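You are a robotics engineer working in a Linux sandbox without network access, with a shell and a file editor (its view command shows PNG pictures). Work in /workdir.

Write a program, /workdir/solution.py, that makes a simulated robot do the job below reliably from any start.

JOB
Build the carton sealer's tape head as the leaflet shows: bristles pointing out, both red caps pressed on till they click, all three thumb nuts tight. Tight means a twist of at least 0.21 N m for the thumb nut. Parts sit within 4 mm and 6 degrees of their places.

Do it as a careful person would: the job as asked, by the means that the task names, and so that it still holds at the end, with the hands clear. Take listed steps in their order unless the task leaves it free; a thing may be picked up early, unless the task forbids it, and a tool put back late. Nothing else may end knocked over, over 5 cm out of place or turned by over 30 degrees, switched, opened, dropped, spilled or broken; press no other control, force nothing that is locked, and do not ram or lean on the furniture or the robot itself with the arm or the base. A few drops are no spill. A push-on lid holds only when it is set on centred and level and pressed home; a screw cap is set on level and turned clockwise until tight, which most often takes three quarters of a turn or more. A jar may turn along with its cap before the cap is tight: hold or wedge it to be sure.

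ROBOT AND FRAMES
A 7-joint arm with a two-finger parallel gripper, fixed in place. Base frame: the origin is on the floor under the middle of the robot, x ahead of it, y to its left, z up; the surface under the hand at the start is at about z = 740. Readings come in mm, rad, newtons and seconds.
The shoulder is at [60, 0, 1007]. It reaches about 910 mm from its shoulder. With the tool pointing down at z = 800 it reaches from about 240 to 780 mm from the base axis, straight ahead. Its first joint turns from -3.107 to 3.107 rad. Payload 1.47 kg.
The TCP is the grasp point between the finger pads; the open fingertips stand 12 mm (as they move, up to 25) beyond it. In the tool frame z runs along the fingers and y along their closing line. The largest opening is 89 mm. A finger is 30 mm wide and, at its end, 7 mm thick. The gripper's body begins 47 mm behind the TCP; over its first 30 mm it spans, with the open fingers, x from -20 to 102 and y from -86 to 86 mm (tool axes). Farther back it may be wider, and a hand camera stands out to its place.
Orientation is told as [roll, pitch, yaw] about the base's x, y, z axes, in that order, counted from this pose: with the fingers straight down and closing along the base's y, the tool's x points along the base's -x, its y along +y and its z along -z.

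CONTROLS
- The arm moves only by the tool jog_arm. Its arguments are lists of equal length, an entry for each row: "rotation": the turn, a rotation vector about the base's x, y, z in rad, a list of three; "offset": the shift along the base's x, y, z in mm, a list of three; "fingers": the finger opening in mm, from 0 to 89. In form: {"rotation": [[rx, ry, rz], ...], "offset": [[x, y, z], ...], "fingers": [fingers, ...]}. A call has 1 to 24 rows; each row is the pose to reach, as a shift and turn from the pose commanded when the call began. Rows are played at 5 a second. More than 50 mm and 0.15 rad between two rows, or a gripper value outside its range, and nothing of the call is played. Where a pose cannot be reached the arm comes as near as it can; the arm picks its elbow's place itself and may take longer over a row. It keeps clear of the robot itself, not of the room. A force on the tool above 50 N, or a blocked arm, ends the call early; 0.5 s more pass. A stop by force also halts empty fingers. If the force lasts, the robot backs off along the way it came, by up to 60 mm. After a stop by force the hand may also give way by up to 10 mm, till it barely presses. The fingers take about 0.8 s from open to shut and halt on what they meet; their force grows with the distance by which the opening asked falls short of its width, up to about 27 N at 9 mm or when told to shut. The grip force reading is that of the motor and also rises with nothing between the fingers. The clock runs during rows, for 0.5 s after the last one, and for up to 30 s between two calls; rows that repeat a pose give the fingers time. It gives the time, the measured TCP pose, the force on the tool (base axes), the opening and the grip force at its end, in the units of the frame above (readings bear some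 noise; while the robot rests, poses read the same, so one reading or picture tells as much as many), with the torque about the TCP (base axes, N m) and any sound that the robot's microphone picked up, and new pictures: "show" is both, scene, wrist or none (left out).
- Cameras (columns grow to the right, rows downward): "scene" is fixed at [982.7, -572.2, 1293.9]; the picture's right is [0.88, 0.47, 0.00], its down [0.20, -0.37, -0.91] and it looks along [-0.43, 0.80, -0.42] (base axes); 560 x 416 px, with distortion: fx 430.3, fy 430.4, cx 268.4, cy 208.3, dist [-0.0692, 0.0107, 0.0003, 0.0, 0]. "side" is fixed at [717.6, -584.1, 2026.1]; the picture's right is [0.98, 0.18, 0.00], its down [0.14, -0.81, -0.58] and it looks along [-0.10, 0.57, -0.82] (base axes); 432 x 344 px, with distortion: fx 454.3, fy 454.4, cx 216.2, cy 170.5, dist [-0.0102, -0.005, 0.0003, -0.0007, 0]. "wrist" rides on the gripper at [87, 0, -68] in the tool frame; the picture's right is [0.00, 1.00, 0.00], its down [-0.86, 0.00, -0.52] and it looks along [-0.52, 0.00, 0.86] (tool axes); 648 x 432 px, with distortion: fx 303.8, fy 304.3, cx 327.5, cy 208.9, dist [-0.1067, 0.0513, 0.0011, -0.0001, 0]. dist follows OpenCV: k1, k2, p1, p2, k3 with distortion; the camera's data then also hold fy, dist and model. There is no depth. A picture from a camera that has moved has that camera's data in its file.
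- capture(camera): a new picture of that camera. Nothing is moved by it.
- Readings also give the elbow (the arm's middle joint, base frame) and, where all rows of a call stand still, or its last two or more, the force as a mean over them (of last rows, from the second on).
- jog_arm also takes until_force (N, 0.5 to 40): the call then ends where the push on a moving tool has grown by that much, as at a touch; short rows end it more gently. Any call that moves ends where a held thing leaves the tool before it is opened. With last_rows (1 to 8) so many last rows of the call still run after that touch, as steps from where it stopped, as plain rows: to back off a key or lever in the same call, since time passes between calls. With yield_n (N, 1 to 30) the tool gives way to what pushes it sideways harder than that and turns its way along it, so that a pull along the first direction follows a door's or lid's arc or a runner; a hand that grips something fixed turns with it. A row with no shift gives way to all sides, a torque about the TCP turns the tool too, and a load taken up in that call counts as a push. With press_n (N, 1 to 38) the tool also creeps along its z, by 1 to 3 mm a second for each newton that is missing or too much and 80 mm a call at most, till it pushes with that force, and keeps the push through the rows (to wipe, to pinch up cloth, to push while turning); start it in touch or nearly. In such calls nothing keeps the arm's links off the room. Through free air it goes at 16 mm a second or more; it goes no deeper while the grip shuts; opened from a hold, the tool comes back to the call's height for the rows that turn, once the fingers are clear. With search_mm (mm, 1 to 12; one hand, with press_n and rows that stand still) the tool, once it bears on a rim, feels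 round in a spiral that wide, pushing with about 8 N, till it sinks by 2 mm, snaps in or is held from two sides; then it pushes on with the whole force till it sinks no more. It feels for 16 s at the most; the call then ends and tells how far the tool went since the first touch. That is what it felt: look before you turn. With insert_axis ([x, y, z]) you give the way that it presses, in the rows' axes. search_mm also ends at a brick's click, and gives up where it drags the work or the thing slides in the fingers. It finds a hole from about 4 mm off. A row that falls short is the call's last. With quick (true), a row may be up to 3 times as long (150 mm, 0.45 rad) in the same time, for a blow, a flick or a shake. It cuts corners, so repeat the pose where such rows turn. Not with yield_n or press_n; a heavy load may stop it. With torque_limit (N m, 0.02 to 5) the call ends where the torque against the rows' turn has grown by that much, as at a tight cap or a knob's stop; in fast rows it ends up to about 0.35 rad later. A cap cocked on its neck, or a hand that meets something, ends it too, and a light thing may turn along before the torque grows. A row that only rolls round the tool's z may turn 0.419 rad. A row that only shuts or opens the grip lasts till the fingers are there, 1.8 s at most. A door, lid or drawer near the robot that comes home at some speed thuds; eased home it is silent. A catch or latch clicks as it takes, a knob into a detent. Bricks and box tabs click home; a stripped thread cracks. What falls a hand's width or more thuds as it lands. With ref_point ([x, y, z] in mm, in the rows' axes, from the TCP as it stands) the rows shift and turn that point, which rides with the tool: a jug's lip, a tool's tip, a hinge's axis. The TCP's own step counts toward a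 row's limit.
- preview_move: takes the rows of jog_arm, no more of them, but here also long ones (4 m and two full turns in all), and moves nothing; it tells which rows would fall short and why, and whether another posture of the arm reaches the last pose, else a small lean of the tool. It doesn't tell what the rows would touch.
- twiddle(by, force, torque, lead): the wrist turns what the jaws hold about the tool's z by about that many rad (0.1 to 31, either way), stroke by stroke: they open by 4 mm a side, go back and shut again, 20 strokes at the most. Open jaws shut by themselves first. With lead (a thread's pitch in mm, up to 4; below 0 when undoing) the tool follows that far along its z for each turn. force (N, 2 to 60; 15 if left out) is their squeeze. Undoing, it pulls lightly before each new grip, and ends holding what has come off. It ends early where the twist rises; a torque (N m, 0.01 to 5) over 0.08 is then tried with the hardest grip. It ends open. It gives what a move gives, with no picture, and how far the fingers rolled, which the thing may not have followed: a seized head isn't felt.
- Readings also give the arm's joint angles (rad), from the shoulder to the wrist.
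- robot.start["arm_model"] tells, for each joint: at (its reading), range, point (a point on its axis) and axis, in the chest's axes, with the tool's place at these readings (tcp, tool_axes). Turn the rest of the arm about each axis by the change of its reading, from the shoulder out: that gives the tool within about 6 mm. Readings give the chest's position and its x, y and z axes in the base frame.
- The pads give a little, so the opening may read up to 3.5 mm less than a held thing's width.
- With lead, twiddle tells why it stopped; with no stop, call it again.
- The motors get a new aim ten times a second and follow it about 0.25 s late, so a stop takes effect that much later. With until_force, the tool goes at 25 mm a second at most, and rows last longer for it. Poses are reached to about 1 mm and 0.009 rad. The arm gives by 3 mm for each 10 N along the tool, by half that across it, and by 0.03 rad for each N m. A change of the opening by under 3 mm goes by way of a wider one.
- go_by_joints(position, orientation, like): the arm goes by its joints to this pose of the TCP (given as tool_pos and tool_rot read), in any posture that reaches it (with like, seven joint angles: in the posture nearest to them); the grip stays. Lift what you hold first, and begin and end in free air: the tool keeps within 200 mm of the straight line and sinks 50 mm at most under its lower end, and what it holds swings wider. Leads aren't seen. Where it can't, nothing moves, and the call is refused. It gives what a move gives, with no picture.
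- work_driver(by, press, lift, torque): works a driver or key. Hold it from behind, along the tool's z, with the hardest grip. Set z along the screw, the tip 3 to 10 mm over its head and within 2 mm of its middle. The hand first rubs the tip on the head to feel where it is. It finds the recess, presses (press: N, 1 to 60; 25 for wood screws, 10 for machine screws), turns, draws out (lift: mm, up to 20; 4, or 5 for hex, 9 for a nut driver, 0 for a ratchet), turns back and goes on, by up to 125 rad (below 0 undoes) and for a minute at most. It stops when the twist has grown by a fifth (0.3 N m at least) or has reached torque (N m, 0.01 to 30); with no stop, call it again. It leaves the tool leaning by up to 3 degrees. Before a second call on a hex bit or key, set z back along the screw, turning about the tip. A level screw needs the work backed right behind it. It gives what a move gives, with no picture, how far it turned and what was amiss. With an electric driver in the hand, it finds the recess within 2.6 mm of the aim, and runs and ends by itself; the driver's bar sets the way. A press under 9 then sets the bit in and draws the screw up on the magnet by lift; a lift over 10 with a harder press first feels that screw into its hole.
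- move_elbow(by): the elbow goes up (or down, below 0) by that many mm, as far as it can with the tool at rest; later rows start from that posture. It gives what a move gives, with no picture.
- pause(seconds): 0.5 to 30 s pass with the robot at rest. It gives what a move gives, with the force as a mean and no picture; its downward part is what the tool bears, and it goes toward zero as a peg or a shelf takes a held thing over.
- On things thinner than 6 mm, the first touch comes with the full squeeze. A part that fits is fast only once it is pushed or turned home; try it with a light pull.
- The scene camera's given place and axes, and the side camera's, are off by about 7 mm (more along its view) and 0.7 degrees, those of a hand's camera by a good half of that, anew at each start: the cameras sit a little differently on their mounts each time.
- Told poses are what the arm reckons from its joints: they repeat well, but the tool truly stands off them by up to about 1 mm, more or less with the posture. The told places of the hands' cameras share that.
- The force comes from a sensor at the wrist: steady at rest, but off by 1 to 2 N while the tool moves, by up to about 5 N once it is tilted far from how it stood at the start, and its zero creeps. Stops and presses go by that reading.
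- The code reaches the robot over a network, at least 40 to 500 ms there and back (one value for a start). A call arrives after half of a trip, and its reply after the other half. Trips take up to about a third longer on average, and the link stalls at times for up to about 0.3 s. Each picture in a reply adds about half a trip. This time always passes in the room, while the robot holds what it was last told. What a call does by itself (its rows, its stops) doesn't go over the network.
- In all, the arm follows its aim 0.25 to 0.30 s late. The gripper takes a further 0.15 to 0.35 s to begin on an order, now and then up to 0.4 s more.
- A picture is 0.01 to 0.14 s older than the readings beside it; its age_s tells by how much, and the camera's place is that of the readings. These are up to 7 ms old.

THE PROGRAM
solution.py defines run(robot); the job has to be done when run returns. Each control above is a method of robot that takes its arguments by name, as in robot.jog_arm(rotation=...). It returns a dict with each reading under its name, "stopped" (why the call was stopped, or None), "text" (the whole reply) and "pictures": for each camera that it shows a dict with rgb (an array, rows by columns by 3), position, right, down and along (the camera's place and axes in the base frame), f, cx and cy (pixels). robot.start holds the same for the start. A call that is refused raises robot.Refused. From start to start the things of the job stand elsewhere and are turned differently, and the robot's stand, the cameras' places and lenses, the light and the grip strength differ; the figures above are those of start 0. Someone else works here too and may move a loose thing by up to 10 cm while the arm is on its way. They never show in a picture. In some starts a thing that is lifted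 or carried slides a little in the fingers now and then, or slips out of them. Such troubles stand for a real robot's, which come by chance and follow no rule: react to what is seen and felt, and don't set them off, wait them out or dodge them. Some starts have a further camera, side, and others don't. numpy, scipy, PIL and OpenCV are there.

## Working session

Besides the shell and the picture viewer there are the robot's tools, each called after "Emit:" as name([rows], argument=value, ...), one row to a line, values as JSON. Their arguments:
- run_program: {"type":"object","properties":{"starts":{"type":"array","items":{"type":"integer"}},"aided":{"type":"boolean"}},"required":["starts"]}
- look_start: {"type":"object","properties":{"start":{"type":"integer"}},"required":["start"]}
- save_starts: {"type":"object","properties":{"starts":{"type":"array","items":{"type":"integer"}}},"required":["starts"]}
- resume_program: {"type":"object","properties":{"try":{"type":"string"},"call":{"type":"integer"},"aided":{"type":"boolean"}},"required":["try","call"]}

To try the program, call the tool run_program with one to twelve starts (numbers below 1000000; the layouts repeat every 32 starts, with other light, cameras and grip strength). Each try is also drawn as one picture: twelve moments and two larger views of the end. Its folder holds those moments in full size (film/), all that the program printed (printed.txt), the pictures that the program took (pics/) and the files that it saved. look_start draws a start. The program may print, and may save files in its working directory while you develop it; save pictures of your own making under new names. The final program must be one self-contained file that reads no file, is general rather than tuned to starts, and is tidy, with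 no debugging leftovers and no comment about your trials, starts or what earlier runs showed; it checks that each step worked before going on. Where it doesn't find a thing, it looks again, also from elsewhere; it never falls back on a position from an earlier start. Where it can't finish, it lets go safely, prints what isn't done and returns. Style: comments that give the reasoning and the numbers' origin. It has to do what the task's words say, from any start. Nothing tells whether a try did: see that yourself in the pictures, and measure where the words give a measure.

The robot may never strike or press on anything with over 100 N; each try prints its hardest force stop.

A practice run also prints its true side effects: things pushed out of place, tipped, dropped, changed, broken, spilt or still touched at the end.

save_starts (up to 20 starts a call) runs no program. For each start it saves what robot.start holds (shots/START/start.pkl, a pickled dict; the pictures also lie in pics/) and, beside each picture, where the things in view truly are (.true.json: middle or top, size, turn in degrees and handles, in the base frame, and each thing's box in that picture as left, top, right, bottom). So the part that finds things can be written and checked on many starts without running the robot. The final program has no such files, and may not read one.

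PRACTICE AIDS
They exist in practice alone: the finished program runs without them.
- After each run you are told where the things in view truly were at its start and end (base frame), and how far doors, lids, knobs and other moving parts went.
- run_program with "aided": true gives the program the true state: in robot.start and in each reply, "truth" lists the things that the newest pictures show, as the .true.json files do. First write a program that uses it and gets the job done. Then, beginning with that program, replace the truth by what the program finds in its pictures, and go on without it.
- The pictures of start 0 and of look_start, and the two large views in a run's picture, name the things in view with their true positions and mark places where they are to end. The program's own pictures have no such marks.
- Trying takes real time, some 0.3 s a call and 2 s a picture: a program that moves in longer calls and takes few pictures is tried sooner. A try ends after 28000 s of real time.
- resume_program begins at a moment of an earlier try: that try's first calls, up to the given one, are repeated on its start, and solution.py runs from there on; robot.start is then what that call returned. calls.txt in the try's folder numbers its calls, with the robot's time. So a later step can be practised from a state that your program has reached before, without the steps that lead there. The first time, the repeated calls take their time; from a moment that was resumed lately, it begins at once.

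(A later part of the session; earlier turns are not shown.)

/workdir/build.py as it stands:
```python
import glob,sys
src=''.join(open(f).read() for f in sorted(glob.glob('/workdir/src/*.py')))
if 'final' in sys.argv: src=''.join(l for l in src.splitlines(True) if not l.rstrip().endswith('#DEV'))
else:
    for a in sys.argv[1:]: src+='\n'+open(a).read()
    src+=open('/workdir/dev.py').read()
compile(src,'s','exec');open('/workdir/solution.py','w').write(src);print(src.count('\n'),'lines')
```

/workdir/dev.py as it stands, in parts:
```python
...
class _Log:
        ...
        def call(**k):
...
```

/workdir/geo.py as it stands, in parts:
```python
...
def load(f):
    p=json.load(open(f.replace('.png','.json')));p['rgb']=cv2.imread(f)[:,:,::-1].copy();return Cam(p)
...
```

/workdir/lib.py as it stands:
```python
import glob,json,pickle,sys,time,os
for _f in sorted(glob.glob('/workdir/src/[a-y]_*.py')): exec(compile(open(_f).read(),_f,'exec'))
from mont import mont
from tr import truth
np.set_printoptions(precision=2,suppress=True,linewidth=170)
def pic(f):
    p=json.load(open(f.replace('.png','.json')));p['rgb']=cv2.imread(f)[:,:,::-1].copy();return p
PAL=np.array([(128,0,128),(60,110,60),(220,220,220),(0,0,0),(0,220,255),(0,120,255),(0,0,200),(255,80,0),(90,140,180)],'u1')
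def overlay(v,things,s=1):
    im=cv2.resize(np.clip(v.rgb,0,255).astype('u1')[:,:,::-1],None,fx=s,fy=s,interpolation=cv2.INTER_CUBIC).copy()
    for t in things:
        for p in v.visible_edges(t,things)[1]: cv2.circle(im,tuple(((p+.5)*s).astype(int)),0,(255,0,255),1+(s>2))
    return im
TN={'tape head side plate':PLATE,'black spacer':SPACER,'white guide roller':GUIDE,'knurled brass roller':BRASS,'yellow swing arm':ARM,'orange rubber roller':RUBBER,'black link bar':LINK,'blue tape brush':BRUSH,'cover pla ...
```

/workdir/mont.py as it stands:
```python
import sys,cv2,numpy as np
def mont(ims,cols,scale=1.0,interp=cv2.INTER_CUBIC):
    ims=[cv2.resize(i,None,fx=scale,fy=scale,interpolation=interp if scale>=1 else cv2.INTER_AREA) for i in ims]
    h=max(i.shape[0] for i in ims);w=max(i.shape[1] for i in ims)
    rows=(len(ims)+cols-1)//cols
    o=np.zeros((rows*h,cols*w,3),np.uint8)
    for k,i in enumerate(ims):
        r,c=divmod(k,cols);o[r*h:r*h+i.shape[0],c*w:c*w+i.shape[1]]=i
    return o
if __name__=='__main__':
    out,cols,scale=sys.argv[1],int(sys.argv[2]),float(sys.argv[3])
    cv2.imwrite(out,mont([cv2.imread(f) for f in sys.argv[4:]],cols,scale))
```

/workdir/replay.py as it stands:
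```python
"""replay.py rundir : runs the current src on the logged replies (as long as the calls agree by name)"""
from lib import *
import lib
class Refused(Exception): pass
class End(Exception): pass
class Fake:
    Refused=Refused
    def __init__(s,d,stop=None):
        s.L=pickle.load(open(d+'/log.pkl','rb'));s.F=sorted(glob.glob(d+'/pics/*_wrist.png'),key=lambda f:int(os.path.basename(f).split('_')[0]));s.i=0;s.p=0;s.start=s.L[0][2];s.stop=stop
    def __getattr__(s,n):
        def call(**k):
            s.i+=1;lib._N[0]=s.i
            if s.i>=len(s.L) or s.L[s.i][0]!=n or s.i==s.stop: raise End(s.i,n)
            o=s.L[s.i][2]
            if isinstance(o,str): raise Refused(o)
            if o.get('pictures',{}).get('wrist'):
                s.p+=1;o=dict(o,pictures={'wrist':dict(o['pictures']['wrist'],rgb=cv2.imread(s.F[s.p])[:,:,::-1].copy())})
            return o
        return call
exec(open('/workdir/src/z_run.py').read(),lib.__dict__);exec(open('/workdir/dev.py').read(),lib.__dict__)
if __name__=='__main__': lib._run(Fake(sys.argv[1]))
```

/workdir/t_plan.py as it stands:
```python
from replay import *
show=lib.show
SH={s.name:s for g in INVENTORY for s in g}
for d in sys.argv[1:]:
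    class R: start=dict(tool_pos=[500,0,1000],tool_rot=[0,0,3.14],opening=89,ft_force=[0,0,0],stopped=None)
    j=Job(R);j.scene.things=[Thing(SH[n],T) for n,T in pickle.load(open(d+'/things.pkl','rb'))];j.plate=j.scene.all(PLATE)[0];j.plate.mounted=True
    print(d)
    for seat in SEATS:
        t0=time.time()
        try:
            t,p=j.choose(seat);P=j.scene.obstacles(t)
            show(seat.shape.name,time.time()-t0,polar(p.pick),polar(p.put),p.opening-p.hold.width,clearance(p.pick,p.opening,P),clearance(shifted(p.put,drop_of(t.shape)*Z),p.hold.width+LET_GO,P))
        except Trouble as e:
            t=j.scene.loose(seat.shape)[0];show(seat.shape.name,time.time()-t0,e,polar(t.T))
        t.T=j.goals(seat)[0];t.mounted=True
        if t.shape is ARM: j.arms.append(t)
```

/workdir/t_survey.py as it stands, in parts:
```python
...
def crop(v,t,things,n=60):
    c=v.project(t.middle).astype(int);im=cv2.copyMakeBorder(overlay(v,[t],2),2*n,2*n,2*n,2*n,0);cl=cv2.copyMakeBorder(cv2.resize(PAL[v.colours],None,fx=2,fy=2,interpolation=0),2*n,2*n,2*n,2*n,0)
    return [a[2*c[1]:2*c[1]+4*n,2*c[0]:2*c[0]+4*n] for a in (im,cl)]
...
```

Emit:
run_program(starts=[4,3], aided=true)

```text
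start 4: the program ran to its end; ended at 733 s after 345 calls; force stops 0; side effects: none; picture: runs/008_start4/film.png
truly, at the start (base frame, mm): tape head side plate middle [531.0, -114.0, 784.0], turned 34.0 degrees; black spacer middle [414.0, 175.0, 780.0], turned 176.0 degrees; black spacer middle [312.0, 157.0, 771.0], turned -22.0 degrees; black spacer middle [415.0, 99.0, 780.0], turned 107.0 degrees; white guide roller middle [373.0, 110.0, 776.0], turned -79.0 degrees; white guide roller middle [313.0, 289.0, 767.0], turned 159.0 degrees; knurled brass roller middle [461.0, 163.0, 776.0], turned 104.0 degrees; yellow swing arm middle [412.0, -388.0, 775.0], turned -137.0 degrees; orange rubber roller middle [409.0, 344.0, 765.0], turned 175.0 degrees; yellow swing arm middle [363.0, -517.0, 775.0], turned -91.0 degrees; orange rubber roller middle [313.0, -1.0, 765.0], turned 37.0 degrees; black link bar middle [342.0, -240.0, 759.0], turned -92.0 degrees; blue tape brush middle [314.0, -641.0, 770.0], turned 138.0 degrees; cover plate middle [571.0, -437.0, 772.0], turned 95.0 degrees; red retaining cap middle [645.0, 61.0, 748.0], turned -130.0 degrees; red retaining cap middle [542.0, 171.0, 748.0], turned -77.0 degrees
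truly, at the end (base frame, mm): tape head side plate middle [531.0, -114.0, 784.0], turned 34.0 degrees; black spacer middle [597.0, -15.0, 780.0], turned 144.0 degrees; black spacer middle [533.0, -117.0, 780.0], turned -81.0 degrees; black spacer middle [415.0, -139.0, 780.0], turned 75.0 degrees; white guide roller middle [448.0, -120.0, 782.0], turned -100.0 degrees; white guide roller middle [568.0, -39.0, 782.0], turned 150.0 degrees; knurled brass roller middle [508.0, -79.0, 782.0], turned 57.0 degrees; yellow swing arm middle [490.0, -173.0, 784.0], turned -90.0 degrees; orange rubber roller middle [645.0, -110.0, 782.0], turned 119.0 degrees; yellow swing arm middle [602.0, -96.0, 784.0], turned -19.0 degrees; orange rubber roller middle [490.0, -218.0, 782.0], turned -3.0 degrees; black link bar middle [551.0, -141.0, 760.0], turned 35.0 degrees; blue tape brush middle [566.0, -165.0, 779.0], turned 35.0 degrees; cover plate middle [531.0, -113.0, 827.0], turned 34.0 degrees; red retaining cap middle [490.0, -218.0, 816.0], turned -164.0 degrees; red retaining cap middle [691.0, -275.0, 749.0], turned 7.0 degrees
2, -0.004, 0.058]
ft_force: [-0.1, -0.3, -0.3]
mean force: [-0.1, -0.33, -0.35]
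wrist_torque: [0.07, -0.02, 0.0]
opening: 44.5
finger_force: 0.1
joint angles: [-0.3, -0.105, -0.072, 2.534, -0.012, 0.709, 2.721]
elbow: [78.9, -10.3, 1303.9]
chest position: [-0.0, 0.0, 1006.9]
chest axes: [[1.0, 0.0, 0.0], [0.0, 1.0, 0.0], [0.0, 0.0, 1.0]]
fingers rolled: 17.628
strokes: 7
330 twiddle [-0.7 1.4 -0.3 -27 -6 -1926] time: 676.0
tool_pos: [414.5, -138.1, 845.0]
tool_rot: [-0.01, 0.004, 0.059]
ft_force: [-0.2, -0.1, -0.1]
mean force: [-0.13, -0.15, -0.16]
wrist_torque: [0.04, -0.01, 0.01]
opening: 44.5
finger_force: 0.1
joint angles: [-0.344, -0.096, -0.023, 2.536, -0.021, 0.7, 2.731]
elbow: [81.8, -8.8, 1304.0]
chest position: [-0.0, 0.0, 1006.9]
chest axes: [[1.0, 0.0, 0.0], [0.0, 1.0, 0.0], [0.0, 0.0, 1.0]]
fingers rolled: 15.708
strokes: 6
332 twiddle [-1.0 1.6 -0.8 -20 -14 464] time: 712.2
tool_pos: [414.2, -137.9, 844.5]
tool_rot: [0.007, 0.011, 2.449]
ft_force: [-0.2, 0.0, -0.3]
mean force: [0.03, -0.12, -0.33]
wrist_torque: [0.03, -0.02, 0.0]
opening: 44.5
finger_force: 0.2
joint angles: [-0.211, -0.101, -0.157, 2.545, -0.042, 0.688, 0.358]
elbow: [79.9, -13.1, 1303.7]
chest position: [-0.0, 0.0, 1006.9]
chest axes: [[1.0, 0.0, 0.0], [0.0, 1.0, 0.0], [0.0, 0.0, 1.0]]
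fingers rolled: 4.52
strokes: 4
stopped: the twist at the wrist rose to the torque asked for
336   plate 0.87 [-0.2 0.4 -0.1 0 -0 -3]
336   arm 0.82 [0.0 0.1 0.0 -0 -0 16]
336   arm 0.00 [0 0 0 0 0 0]
336 seated 0.90 [-0.0 0.2 0.2 -7 -8 -0] [-109.9 44.6 74.5]
== thumb nut 716
338 close look 0.92 [-0.3 -0.3 -0.0 0 -0 -0]
338 plan [0.4 632.1 770.8 0 -0 -262] [-0.0 537.0 845.2 0 -0 -262] 47 25.78 3.94
342 shut 29.60 29 27.40 [-0.1 -0.1 0]
343 gripped 0.68 [-0.3 0.1 -0.0 1 -1 -0]
344 lifted 29.20 [-0.3 -0.2 -0.5] [0.05, -0.03, 0.02]
Traceback (most recent call last):
  File "solution.py", line 1271, in run
    try: _run(r)
         ~~~~^^^
  File "solution.py", line 1241, in run
    job.mount(seat)
    ~~~~~~~~~^^^^^^
  File "solution.py", line 1198, in mount
    self.travel(shifted(plan.goal, (seat.entry + 24) * Z) @ inv(self.load[1]))
    ~~~~~~~~~~~^^^^^^^^^^^^^^^^^^^^^^^^^^^^^^^^^^^^^^^^^^^^^^^^^^^^^^^^^^^^^^^
  File "solution.py", line 1087, in travel
    raise Trouble(f"the arm stopped on its way ({hand.reply['stopped']})")
<run_path>.Trouble: the arm stopped on its way (stopped in row 9: the held thing left the tool; the commanded pose is now the measured one)

calls 346 time 733.0 cpu 84

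start 3: the program ran to its end; ended at 718 s after 379 calls; force stops 0; side effects: none; picture: runs/008_start3/film.png
truly, at the start (base frame, mm): tape head side plate middle [484.0, -65.0, 784.0], turned -95.0 degrees; black spacer middle [550.0, 293.0, 771.0], turned 13.0 degrees; black spacer middle [362.0, 247.0, 780.0], turned 91.0 degrees; black spacer middle [368.0, -1.0, 771.0], turned 8.0 degrees; white guide roller middle [667.0, 254.0, 767.0], turned 25.0 degrees; white guide roller middle [458.0, 165.0, 767.0], turned 15.0 degrees; knurled brass roller middle [588.0, 247.0, 767.0], turned -23.0 degrees; yellow swing arm middle [321.0, -542.0, 775.0], turned -12.0 degrees; orange rubber roller middle [239.0, 117.0, 765.0], turned 90.0 degrees; yellow swing arm middle [362.0, -259.0, 775.0], turned -84.0 degrees; orange rubber roller middle [405.0, 138.0, 774.0], turned -114.0 degrees; black link bar middle [278.0, -6.0, 759.0], turned -88.0 degrees; blue tape brush middle [328.0, -409.0, 770.0], turned -147.0 degrees; cover plate middle [548.0, -368.0, 772.0], turned -109.0 degrees; red retaining cap middle [571.0, 104.0, 748.0], turned 64.0 degrees; red retaining cap middle [632.0, 88.0, 748.0], turned -62.0 degrees
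truly, at the end (base frame, mm): tape head side plate middle [485.0, -65.0, 784.0], turned -95.0 degrees; black spacer middle [519.0, -179.0, 780.0], turned -83.0 degrees; black spacer middle [481.0, -64.0, 780.0], turned 107.0 degrees; black spacer middle [539.0, 41.0, 780.0], turned 56.0 degrees; white guide roller middle [520.0, -141.0, 782.0], turned -60.0 degrees; white guide roller middle [532.0, 3.0, 782.0], turned -7.0 degrees; knurled brass roller middle [526.0, -69.0, 782.0], turned -12.0 degrees; yellow swing arm middle [453.0, -131.0, 784.0], turned -149.0 degrees; orange rubber roller middle [415.0, -154.0, 782.0], turned 48.0 degrees; yellow swing arm middle [465.0, 5.0, 784.0], turned 139.0 degrees; orange rubber roller middle [431.0, 34.0, 782.0], turned -176.0 degrees; black link bar middle [452.0, -62.0, 760.0], turned -95.0 degrees; blue tape brush middle [423.0, -60.0, 779.0], turned -95.0 degrees; cover plate middle [484.0, -65.0, 827.0], turned -95.0 degrees; red retaining cap middle [431.0, 35.0, 816.0], turned 63.0 degrees; red retaining cap middle [414.0, -154.0, 816.0], turned -94.0 degrees
topped in row 4: the force on the tool changed by as much as was asked; the commanded pose now lies on the row's line, as far along as the tool got
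354 twiddle [0.7 0.8 10.9 16 -2 -526] time: 635.7
tool_pos: [519.4, -178.2, 857.2]
tool_rot: [-0.007, 0.031, 2.505]
ft_force: [0.4, 0.5, 0.2]
mean force: [0.39, 0.41, 0.25]
wrist_torque: [-0.07, 0.07, 0.0]
opening: 0.0
finger_force: 23.0
joint angles: [0.175, 0.232, -0.56, 2.142, 0.171, 0.778, 0.145]
elbow: [174.0, -8.1, 1281.9]
chest position: [-0.0, -0.2, 1007.0]
chest axes: [[1.0, 0.0, 0.0], [0.0, 1.0, 0.0], [0.0, 0.0, 1.0]]
fingers rolled: 3.665
strokes: 2
stopped: the grip shut on nothing
358   plate 0.98 [0.2 -0.1 -0.1 -0 0 1]
358   arm 0.00 [0 0 0 0 0 0]
358   arm 0.00 [0 0 0 0 0 0]
358 seated 0.31 [-0.1 -0.7 -0.5 -2 1 0] [110.7 44.5 73.8]
== thumb nut 640
360 close look 0.93 [-0.5 0.0 -0.0 0 -0 -0]
360 plan [0.7 588.6 770.8 0 -0 -262] [-0.2 426.3 845.0 0 -0 -262] 47 29.89 3.94
364 shut 28.80 29 28.00 [0.2 0.5 0]
365 gripped 0.65 [0.2 -0.3 -0.0 -2 1 0]
366 lifted 28.80 [0.5 0.4 -0.5] [-0.04, 0.09, 0.0]
368   held 0.62 [-0.7 0.1 0.6 -1 -16 -0]
368   plate 0.97 [-0.5 -0.2 -0.0 -0 0 1]
368   arm 0.00 [0 0 0 0 0 0]
368   arm 0.00 [0 0 0 0 0 0]
368  error [-0.1 -0.3 -19.4 -3 -21 0]
370   held 0.81 [-0.5 0.1 0.5 -2 -20 -0]
370   plate 0.97 [0.4 0.0 -0.0 -0 0 -0]
370   arm 0.00 [0 0 0 0 0 0]
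370   arm 0.00 [0 0 0 0 0 0]
370  error [-0.2 -0.4 0.4 -10 -13 0]
372   held 0.83 [-0.4 0.0 0.4 -2 -8 -1]
372   plate 0.95 [-0.4 -0.0 -0.0 -0 0 -0]
372   arm 0.00 [0 0 0 0 0 0]
372   arm 0.00 [0 0 0 0 0 0]
372  error [-0.5 0.1 0.0 0 -6 -1]
374 down [0.4 0.5 13.2 1 6 3] [-0.2 -0.2 0.2] stopped in row 4: the force on the tool changed by as much as was asked; the commanded pose now lies on the row's line, as far along as the tool got
375 twiddle [-4.3 2.9 14.8 21 8 -578] time: 713.5
tool_pos: [476.5, -62.9, 861.1]
tool_rot: [-0.021, 0.026, 2.147]
ft_force: [0.1, 0.5, 0.3]
mean force: [-0.05, 0.16, 1.2]
wrist_torque: [-0.07, 0.03, 0.0]
opening: 0.0
finger_force: 14.9
joint angles: [0.089, -0.023, -0.237, 2.409, -0.016, 0.723, 0.857]
elbow: [104.9, -7.9, 1301.0]
chest position: [-0.0, -0.2, 1007.0]
chest axes: [[1.0, 0.0, 0.0], [0.0, 1.0, 0.0], [0.0, 0.0, 1.0]]
fingers rolled: 7.854
strokes: 4
stopped: the grip shut on nothing
379   plate 0.88 [0.4 -0.0 -0.0 -0 -0 -1]
379   arm 0.24 [-0.0 -0.1 -0.0 -0 -0 22]
379   arm 0.16 [0.0 -0.0 -0.0 0 -0 10]
379 seated 0.55 [0.3 -0.1 -0.9 8 1 -0] [0.1 -3.2 73.4]
calls 380 time 717.3 cpu 91
```

```bash
cd /workdir
F='^(tool_|ft_|mean|wrist_|finger_f|joint|elbow|chest|opening)'; grep -Ev "$F" runs/008_start4/printed.txt | grep -Ev '  (plate|arm) |found: \[\]' | sed 's/the force on the tool changed.*/touch/' | cut -c1-170 | sed -n 2,230p | awk '/== (white|brass|black)/{skip=1} /== (cover|thumb)/{skip=0} !skip'
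```

```text
  found: [('bin', 829, 369, 801, 0.69)]
  found: [('cover p', 571, -436, 771, 0.95)]
  found: [('peg boa', 420, 150, 755, 0.82)]
  found: [('swing a', 364, -516, 774, 0.96), ('swing a', 413, -387, 774, 0.96)]
  found: [('tape br', 315, -640, 770, 0.83)]
  found: [('link ba', 342, -240, 759, 0.87)]
  found: [('red cap', 542, 172, 748, 0.91), ('red cap', 645, 62, 748, 0.9), ('orange ', 313, -1, 765, 0.9), ('orange ', 409, 344, 765, 0.88)]
  found: [('brass r', 461, 163, 776, 0.96), ('thumb n', 637, 326, 747, 0.95), ('thumb n', 644, 242, 747, 0.94), ('thumb n', 576, 81, 747, 0.93)]
  found: [('white r', 372, 110, 776, 0.95), ('white r', 313, 288, 767, 0.92)]
  found: [('black s', 312, 156, 771, 0.86), ('black s', 414, 175, 780, 0.86), ('black s', 415, 99, 780, 0.74)]
== swing arm 52
 30 close look 0.96 [-0.4 -0.3 0.0 0 -0 -2]
 30 plan [-0.7 525.4 800.5 0 -0 524] [-0.3 449.3 808.9 0 -0 874] 40 28.40 9.10
 34 shut 22.00 22 28.00 [0.2 -0.5 0.3]
 35 gripped 0.93 [-0.1 -0.1 -0.0 2 -3 1]
 36 lifted 22.00 [0.1 -0.1 -1.3] [0.06, -0.03, 0.0]
 38   held 0.89 [-0.4 0.0 0.3 -1 -2 -2]
 38  error [-0.0 0.2 -20.0 -0 1 -3]
 40   held 0.92 [0.0 0.0 0.0 -0 2 0]
 40  error [-0.2 0.1 0.5 5 3 -3]
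 42 down [-0.2 1.1 0.8 3 -0 -6] [0.2 -0.1 1.8] stopped in row 15: touch
 45 seated 0.93 [0.2 0.3 0.2 -2 -0 -7] [-41.6 10.6 8.5]
== swing arm 102
 47 close look 0.95 [-0.3 0.0 -0.0 0 -0 0]
 47 plan [-1.0 561.0 800.5 0 0 262] [-0.2 506.2 809.1 2 -0 653] 40 30.00 9.13
 51 shut 21.60 22 28.80 [-0.2 -0.5 0.4]
 52 gripped 0.87 [0.0 0.2 -0.0 -0 1 -5]
 53 lifted 21.60 [0 -0.5 -1.2] [0.12, 0.0, -0.01]
 55   held 0.88 [-0.1 0.1 0.3 1 1 -1]
 55  error [-0.5 1.3 -20.0 4 2 -4]
 57   held 0.88 [0.0 -0.0 0.0 1 1 -0]
 57  error [0.3 -0.0 -0.0 1 -2 5]
 59 down [0.5 0.7 0.6 2 -3 1] [0 -0.1 1.3] stopped in row 15: touch
 62 seated 0.91 [0.7 0.1 0.3 5 -3 16] [42.6 10.2 8.6]
== link bar 130
 64 close look 0.99 [-0.4 -0.1 0.0 0 -0 -1]
 64 plan [-0.8 415.5 781.6 0 0 -768] [-0.2 555.2 782.5 -0 -0 787] 33.80 1.62 3.05
 68 shut 16.00 15.80 27.70 [0.3 -0.1 0.3]
 69 gripped 0.93 [0.4 1.0 -0.0 2 1 3]
 70 lifted 16.00 [0.1 -0.1 -0.5] [0.0, 0.01, 0.01]
 72   held 0.98 [0.3 -0.1 -0.1 -0 8 1]
 72  error [0.5 0.6 -20.5 -6 10 4]
 74   held 0.97 [0.2 -0.0 -0.2 0 1 -0]
 74  error [-0.4 -0.2 -0.4 4 2 -5]
 76 down [0 0 5.0 0 0 -0] [0.3 -0.1 -0.1] None
 79 seated 0.94 [0.1 -0.5 -0.2 1 0 -4] [0.6 -34.0 16.4]
== tape brush 158
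 81 close look 0.85 [0.1 0.2 -0.0 -0 0 14]
 81 plan [-1.2 693.8 803.1 -0 -0 2055] [-0.3 523.3 811.6 -0 -2 -668] 61.80 30.00 11.42
 85 shut 43.90 43.80 27.70 [0.2 -0.2 0.2]
 86 gripped 0.74 [-0.3 -0.2 -0.1 -0 0 -3]
 87 lifted 43.90 [0.3 -0.2 -0.3] [0.04, 0.03, 0.0]
 89   held 0.74 [-0.5 -0.1 0.8 3 7 8]
 89  error [1.2 -1.2 -19.8 0 12 4]
 91   held 0.68 [0.4 0.2 -0.3 -1 1 8]
 91  error [-0.7 0.4 0.3 1 1 12]
 93   held 0.68 [0.1 0.0 -0.1 0 0 5]
 93  error [0.3 -0.3 0.1 2 2 8]
 95 down [0 0 -2.0 0 0 -0] [-1.0 0.7 3.8] None
 98 seated 0.81 [-0.0 -0.1 -0.3 1 -4 13] [-0.1 -51.6 8.0]
== orange roller 187
100 close look 0.97 [-0.0 0.6 -0.0 0 -0 0]
100 plan [-0.0 253.2 789.9 0 -0 -785] [-0.5 481.5 806.9 0 -0 -1047] 54 19.33 16.27
104 shut 35.60 36 27.60 [0.3 -0.2 0.2]
105 gripped 0.89 [-0.1 0.6 -0.1 6 6 0]
106 lifted 35.60 [0.2 -0.2 -0.6] [0.05, 0.04, -0.01]
108   held 0.89 [-0.2 -0.1 0.3 3 2 0]
108  error [-0.3 0.0 -19.2 -1 -0 -4]
110   held 0.89 [-0.1 -0.0 0.0 1 -1 0]
110  error [0.3 0.1 -0.6 -1 2 5]
112 down [0 0 -2.0 0 -0 -0] [-1.3 0.2 4.1] None
115 seated 0.94 [0.5 0.0 -0.7 2 -0 -0] [-93.7 -63.1 16.0]
== orange roller 217
117 close look 0.91 [-0.1 -0.7 -0.0 -0 -0 -0]
117 plan [0.8 489.2 789.9 0 -0 -262] [-0.2 594.7 806.8 0 -0 -262] 54 12.33 15.75
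121 shut 35.20 36 28.10 [0.1 -0.4 0.1]
122 gripped 0.85 [0.1 -0.9 -0.0 -16 -9 0]
123 lifted 35.20 [0 -0.2 -0.6] [0.05, -0.02, 0.0]
125   held 0.55 [1.0 -0.0 1.1 7 18 -1]
125  error [0.5 -1.7 -18.7 2 19 -5]
127   held 0.92 [-0.9 -0.0 2.2 6 10 -1]
127  error [2.2 0.1 2.6 -5 12 1]
129   held 0.94 [-0.2 -0.0 0.3 3 3 -1]
129  error [0.3 -0.1 -0.0 1 4 1]
131 down [-0.2 1.1 35.3 0 3 -1] [-1.4 0.6 0.5] stopped in row 9: touch
134 seated 0.96 [0.1 0.4 -0.7 -1 -3 -0] [94.6 -63.0 16.0]
== red cap 249
136 close look 0.93 [-0.3 -0.5 -0.0 0 0 0]
136 plan [0.1 587.7 767.6 0 -0 -1047] [-0.5 482.3 835.2 0 -0 -1047] 35.80 24.98 3.50
140 shut 17.60 17.80 27.80 [0.4 -0.4 0]
141 gripped 0.66 [-0.3 -0.2 -0.0 -1 -0 0]
142 lifted 17.60 [0 -0.3 -0.3] [0.05, -0.03, -0.01]
144   held 0.97 [-0.8 -0.1 0.4 -1 -18 -0]
144  error [-0.8 -0.3 -18.9 -19 0 -3]
146   held 0.97 [-0.5 -0.0 0.4 -1 -4 -0]
146  error [-0.0 -0.2 0.6 -4 1 -3]
148 SOUND heard snap
148 down [0.3 0.7 -0.8 7 -0 -7] [-0.2 0.1 0.5] stopped in row 5: touch
149 press 10 [0.3 0.7 -0.8 7 -0 -7] [-2.4 2.1 9.0] 
150 press 18 [0.3 0.7 -0.8 7 -0 -7] [-4.7 4.4 17.6] 
151 press 26 [2.6 -0.1 -4.1 -7 -8 -2] [-5.8 4.8 23.6] 
152 press 34 [2.6 -0.1 -4.1 -7 -8 -2] [-9.6 6.4 33.7] 
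155 seated 0.66 [0.9 -0.2 0.5 -3 11 -0] [-93.0 -64.3 68.2]
== red cap 283
157 close look 0.97 [-0.0 -0.7 -0.0 0 0 0]
157 plan [0.3 511.2 767.6 0 -0 -785] [-0.2 595.1 835.7 0 -0 -785] 35.80 26.97 3.46
161 shut 17.60 17.80 27.70 [0 -0.3 0]
162 gripped 0.79 [-0.1 -0.1 -0.0 0 -1 -0]
163 lifted 17.60 [-0.1 -0.3 -0.4] [0.07, -0.03, 0.0]
165   held 0.89 [-0.7 -0.0 0.5 -1 -10 -0]
165  error [0.6 -0.3 -20.3 -1 -8 2]
167   held 0.92 [-0.7 -0.0 0.5 -1 -9 -0]
167  error [0.1 -0.8 0.3 -9 -4 1]
169   held 0.92 [-0.4 -0.0 0.3 -0 -2 -0]
169  error [0.2 -0.3 0.7 -3 -4 1]
171   held 0.92 [-0.3 0.0 0.3 0 -2 0]
171  error [0.3 -0.5 -0.2 -4 -4 1]
173 down [0.1 -0.4 9.4 -2 -5 -1] [0.2 0.2 0.8] stopped in row 4: touch
174 press 10 [0.1 -0.4 9.4 -2 -5 -1] [-1.5 -0.1 8.6] 
175 press 18 [4.1 -2.0 6.9 -6 -19 -3] [-0.9 -0.9 16.5] 
176 press 26 [7.5 -4.5 2.3 -10 -29 -5] [2.2 -3.6 22.2] 
177 press 34 [9.7 -4.8 -4.1 -16 -33 -3] [-2.7 -2.0 35.1] 
180 seated 0.29 [0.1 0.4 -0.8 -2 -5 -0] [94.7 -63.6 66.9]
== cover plate 498
294 close look 0.97 [0.0 -0.2 0.0 -0 -6 1]
294 plan [-0.8 639.2 791.6 3 -0 -785] [-0.2 450.3 846.5 0 0 -2429] 39.60 30.00 7.93
298 shut 22.00 21.60 28.40 [-0.2 -0.2 0]
299 gripped 0.95 [0.1 0.0 0.1 -0 2 -0]
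300 lifted 22.00 [0 -0.3 -2.9] [0.05, 0.07, 0.0]
302   held 0.96 [0.2 0.1 -0.1 -2 1 0]
302  error [-0.3 -0.1 -20.7 -3 -2 1]
304   held 0.94 [0.0 0.0 -0.0 -0 0 0]
304  error [0.4 0.2 0.7 3 -1 0]
306   held 0.95 [-0.0 -0.0 0.0 -0 -0 -0]
306  error [-0.6 -0.1 -0.7 -1 7 0]
308   held 0.94 [0.0 -0.0 -0.0 -0 0 0]
308  error [0.2 0.1 -0.1 -1 -3 0]
310 down [-0.8 0.2 0.7 1 5 -1] [0.1 0.2 0.1] stopped in row 7: touch
313 seated 0.96 [-0.5 0.3 0.3 2 -0 4] [-0.3 0.5 70.6]
== thumb nut 526
315 close look 0.93 [-0.4 -0.2 -0.0 -0 -0 0]
315 plan [0.2 522.4 770.8 0 -0 -785] [-0.4 381.5 845.2 0 -0 -785] 47 29.46 3.92
319 shut 29.60 29 27.60 [-0.2 -0.3 -0.4]
320 gripped 0.85 [0.4 -0.9 -0.0 -1 -5 0]
321 lifted 29.60 [-0.1 -0.3 -1.0] [0.07, -0.02, -0.01]
323   held 0.85 [-0.1 0.0 0.1 4 6 -0]
323  error [-0.1 -1.0 -20.7 2 -0 5]
```

View /workdir/runs/008_start3/film.png

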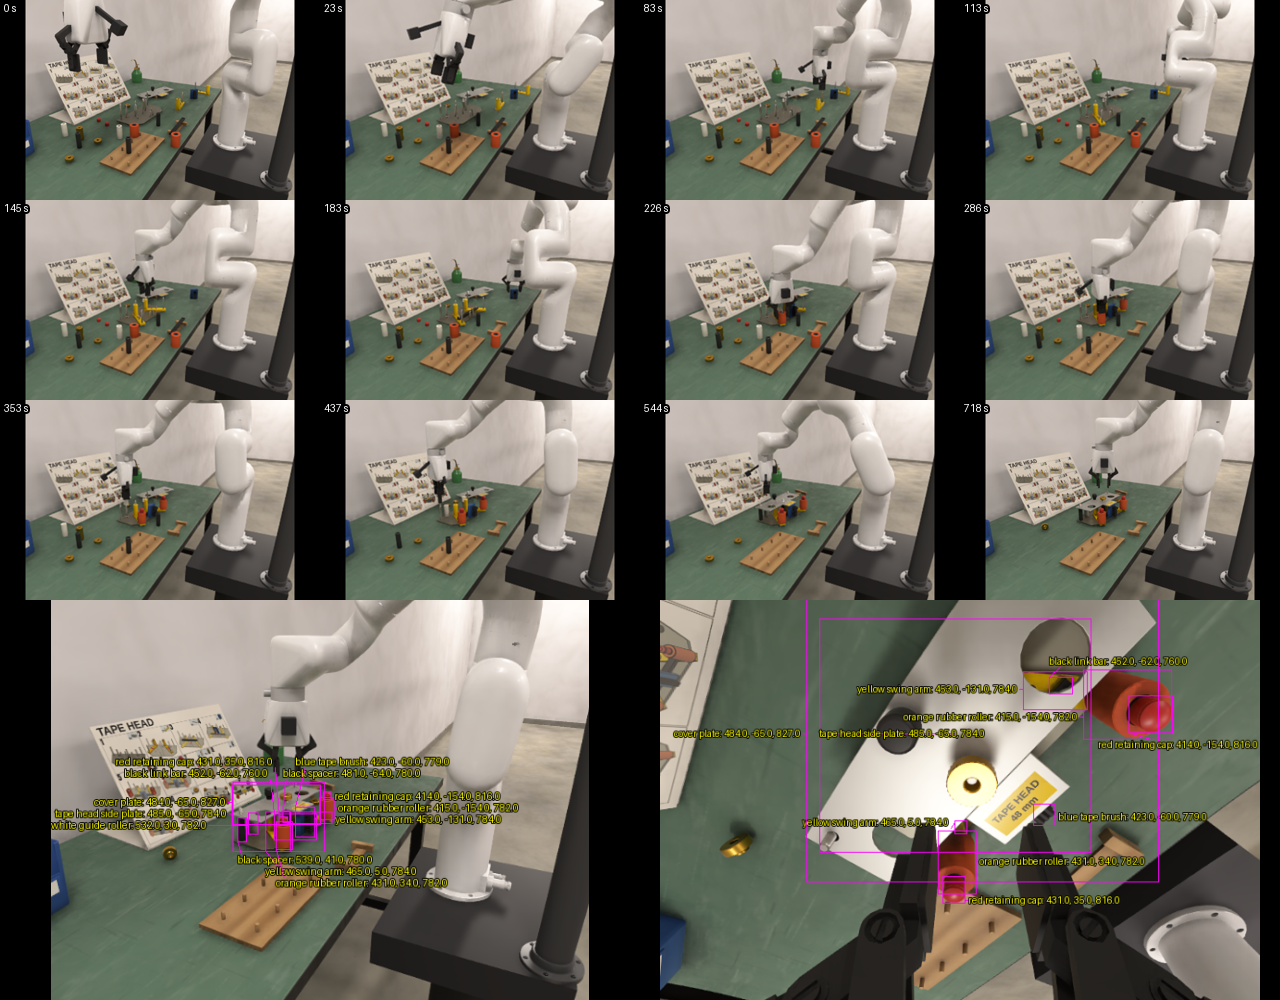

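```bash
cd /workdir && F='^(tool_|ft_|mean|wrist_|finger_f|joint|elbow|chest|opening)'; sh() { grep -Ev "$F" $1/printed.txt | grep -Ev '  (plate|arm) |found: \[\]' | sed 's/the force on the tool changed.*/touch/' | cut -c1-150; }; sh runs/008_start4 | sed -n '/== thumb/,/^330/p' | tail -9; sh runs/008_start3 | grep -E '==|down|SOUND|twiddle|stopped|strokes|gone' | tr '\n' ' ' | sed 's/==/\n/g'; sh runs/008_start4 | grep -E '==|held|down' | sed -n '/white/,/cover/p' | tr '\n' ' ' | sed 's/==/\n/g'
cd runs/008_start3/pics; ls *wrist.png | tr '\n' ' ' | tail -c 400; cd /workdir; python3 - <<'E'
import pickle
L=pickle.load(open('runs/008_start4/log.pkl','rb'))
print(L[149][2]['text'][-400:]);print(L[148][2]['text'][-300:])
E
```

```text
    ~~~~~~~~~^^^^^^
  File "solution.py", line 1198, in mount
    self.travel(shifted(plan.goal, (seat.entry + 24) * Z) @ inv(self.load[1]))
    ~~~~~~~~~~~^^^^^^^^^^^^^^^^^^^^^^^^^^^^^^^^^^^^^^^^^^^^^^^^^^^^^^^^^^^^^^^
  File "solution.py", line 1087, in travel
    raise Trouble(f"the arm stopped on its way ({hand.reply['stopped']})")
<run_path>.Trouble: the arm stopped on its way (stopped in row 9: the held thing left the tool; the commanded pose is now the measured one)

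calls 346 time 733.0 cpu 84

 swing arm 54  42 down [0.1 -0.6 0.5 2 0 2] [0.1 -0.1 1.6] stopped in row 15: touch 
 swing arm 108  64 down [0.8 1.3 0.9 -3 -0 2] [0.2 0.2 1.0] stopped in row 15: touch 
 link bar 145  83 down [0 0 5.0 -0 0 0] [-0.3 -0.3 0.2] None 
 tape brush 172 100 down [1.5 -0.2 29.7 5 -1 0] [-0.2 0.1 0] stopped in row 4: touch 
 orange roller 199 117 down [0.0 -0.1 0.3 1 -6 5] [-0.5 0 1.2] stopped in row 15: touch 
 orange roller 228 134 down [0.8 0.5 -0.0 -2 5 5] [0.2 -0.1 1.0] stopped in row 15: touch 
 red cap 258 151 SOUND heard snap 151 down [0 0 -2.0 0 0 -0] [-0.2 -0.1 0.7] None 
 red cap 292 176 SOUND heard snap 176 down [0.5 0.2 -0.6 -7 -3 2] [-0.3 0.2 0.9] stopped in row 5: touch 
 white roller 330 199 down [0.9 0.8 1.3 -2 5 2] [0.1 0 1.1] stopped in row 14: touch 
 white roller 360 216 down [0.6 0.3 1.5 -8 -4 -5] [-0.1 -0.1 0.4] stopped in row 14: touch 
 brass roller 388 233 down [1.2 0.4 2.0 -1 1 2] [-0.1 0.1 0.5] stopped in row 14: touch 
 black spacer 418 254 down [0.1 -0.3 -0.7 -3 -3 0] [-0.3 -1.0 0.8] stopped in row 19: touch 
 black spacer 450 275 down [0.6 -0.6 1.3 -3 3 2] [0.7 -0.1 1.0] stopped in row 19: touch 
 black spacer 483 292 down [1.2 1.3 67.2 4 5 2] [0.2 -0.4 0.2] stopped in row 6: touch 
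 cover plate 512 311 down [0.9 1.1 2.5 0 2 2] [-0.1 0 0] stopped in row 7: touch 
 thumb nut 539 330 down [0.8 1.0 13.1 2 -1 -4] [-0.1 0.1 0] stopped in row 4: touch 331 twiddle [1.5 1.1 10.4 18 15 -525] time: 584.4 strokes: 2 stopped: the grip shut on nothing 
 thumb nut 588 353 down [1.1 0.6 13.4 -7 6 -2] [0.4 0.3 -0.5] stopped in row 4: touch 354 twiddle [0.7 0.8 10.9 16 -2 -526] time: 635.7 strokes: 2 stopped: the grip shut on nothing 
 thumb nut 640 374 down [0.4 0.5 13.2 1 6 3] [-0.2 -0.2 0.2] stopped in row 4: touch 375 twiddle [-4.3 2.9 14.8 21 8 -578] time: 713.5 strokes: 4 stopped: the grip shut on nothing 
 white roller 320 190   held 0.82 [0.1 -0.2 -0.6 -4 -14 -0] 192   held 0.79 [0.1 -0.0 -0.1 -4 -1 -1] 194 down [0.2 0.4 2.4 -3 -1 2] [0.2 -0.1 0.6] stopped in row 14: touch 
 white roller 348 207   held 0.82 [0.2 0.0 -0.3 0 -4 0] 209   held 0.88 [0.1 -0.0 -0.2 -0 -3 -0] 211   held 0.86 [0.1 -0.0 -0.2 1 -1 0] 213   held 0.88 [-0.0 -0.0 0.0 -0 -1 -0] 215 down [0.2 1.4 2.1 -2 3 -3] [-0.6 -0.6 1.3] stopped in row 14: touch 
 brass roller 381 228   held 0.91 [0.6 0.1 -0.8 -1 -11 -0] 230   held 0.91 [0.2 -0.0 -0.1 -1 -1 -0] 232 down [0.5 -0.4 2.3 -3 1 -0] [-0.4 0.1 -0.2] stopped in row 14: touch 
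 black spacer 410 245   held 0.82 [-0.3 -0.1 0.4 3 11 -0] 247   held 0.82 [-0.1 0.0 0.4 -3 9 1] 249   held 0.86 [-0.1 0.0 0.3 -3 5 1] 251 down [-1.2 0.4 37.3 3 1 -2] [-0.3 0 -0.2] stopped in row 12: touch 
 black spacer 439 264   held 0.80 [-0.4 0.0 0.6 -2 15 0] 266   held 0.86 [-0.1 0.1 0.3 -3 6 1] 268   held 0.88 [-0.2 0.0 0.3 -3 4 1] 270 down [-1.5 0.1 10.4 4 2 1] [-2.7 -1.2 0.9] stopped in row 18: touch 
 black spacer 468 283   held 0.80 [-0.2 -0.0 0.5 1 15 -0] 285   held 0.88 [-0.2 -0.0 0.5 -2 13 0] 287   held 0.87 [-0.1 0.0 0.3 -2 4 0] 289 down [-1.4 0.2 30.6 -4 -2 -4] [-3.5 -0.1 0.6] stopped in row 14: touch 
 cover plate 498 ist.png 336_wrist.png 341_wrist.png 344_wrist.png 346_wrist.png 348_wrist.png 353_wrist.png 356_wrist.png 361_wrist.png 364_wrist.png 366_wrist.png 368_wrist.png 373_wrist.png 376_wrist.png 378_wrist.png 383_wrist.png 386_wrist.png 388_wrist.png 390_wrist.png 392_wrist.png 397_wrist.png 400_wrist.png 402_wrist.png 407_wrist.png 410_wrist.png 412_wrist.png 414_wrist.png 419_wrist.png 422_wrist.png 1.619]
ft_force: [-2.3, 1.8, 8.8]
mean force: [-2.77, 2.46, 9.01]
wrist_torque: [0.18, 0.09, 0.03]
opening: 17.6
finger_force: 27.6
joint angles: [-0.618, 0.223, 0.155, 2.176, -0.077, 0.735, 1.114]
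elbow: [159.1, -60.0, 1281.1]
joints allow a turn about the tool's z of: [2.094, -4.712]
chest position: [-0.0, 0.2, 1007.0]
chest axes: [[1.0, 0.0, 0.0002], [0.0, 1.0, -0.0001], [-0.0002, 0.0001, 1.0]]
n about the tool's z of: [2.094, -4.712]
chest position: [0.2, 0.1, 1007.0]
chest axes: [[1.0, 0.0, 0.0], [0.0, 1.0, 0.0], [0.0, 0.0, 1.0]]
heard: snap
stopped in row 5: the force on the tool changed by as much as was asked; the commanded pose now lies on the row's line, as far along as the tool got
```

```bash
cd /workdir && export OMP_NUM_THREADS=1 OPENBLAS_NUM_THREADS=1 && F='^(tool_|ft_|mean|wrist_|finger_f|joint|elbow|chest|opening)'; sh() { grep -Ev "$F" $1/printed.txt | grep -Ev '  (plate|arm) |found: \[\]' | sed 's/the force on the tool changed.*/touch/' | cut -c1-150; }; sh runs/008_start4 | sed -n '/^323  /,/^330/p'; cat > pv.py <<'E'
"""pv.py out cols rundir call[:x0,y0,x1,y1,scale] ... : montage of the wrist pictures taken at these calls"""
import sys,pickle,glob,os,cv2
from mont import mont
def files(d):
    L=pickle.load(open(d+'/log.pkl','rb'));F=sorted(glob.glob(d+'/pics/*_wrist.png'),key=lambda f:int(os.path.basename(f).split('_')[0]))
    return dict(zip([i for i,l in enumerate(L) if isinstance(l[2],dict) and l[2].get('pictures',{}).get('wrist')],F))
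if __name__=='__main__':
    O=[];crop=(0,0,648,432,1)
    for a in sys.argv[3:]:
        if a.startswith('runs'): F=files(a)
        elif ',' in a: crop=eval(a)
        else:
            k=max(i for i in F if i<=int(a));im=cv2.resize(cv2.imread(F[k])[crop[1]:crop[3],crop[0]:crop[2]],None,fx=crop[4],fy=crop[4],interpolation=cv2.INTER_CUBIC)
            O.append(cv2.putText(im,str(k),(3,15),0,.5,(255,255,0)))
    cv2.imwrite(sys.argv[1],mont(O,int(sys.argv[2])))
E
python3 pv.py v/a.png 5 '230,170,430,370,1.9' runs/008_start3 324 327 329 332 335 355 376 379 runs/008_start4 325 329 331 333 141 144 146 155 171 runs/008_start3 96 98 103
```

```text
323   held 0.85 [-0.1 0.0 0.1 4 6 -0]
323  error [-0.1 -1.0 -20.7 2 -0 5]
325   held 0.84 [-0.1 -0.0 0.1 3 -1 -0]
325  error [0.0 -0.1 0.5 0 2 -5]
327 down [-0.2 0.4 7.9 -0 -1 -6] [-0.4 0.2 0.7] stopped in row 5: touch
328 twiddle [0.1 1.0 3.6 -14 -3 -1927] time: 613.6
fingers rolled: 17.628
strokes: 7
330 twiddle [-0.7 1.4 -0.3 -27 -6 -1926] time: 676.0
```

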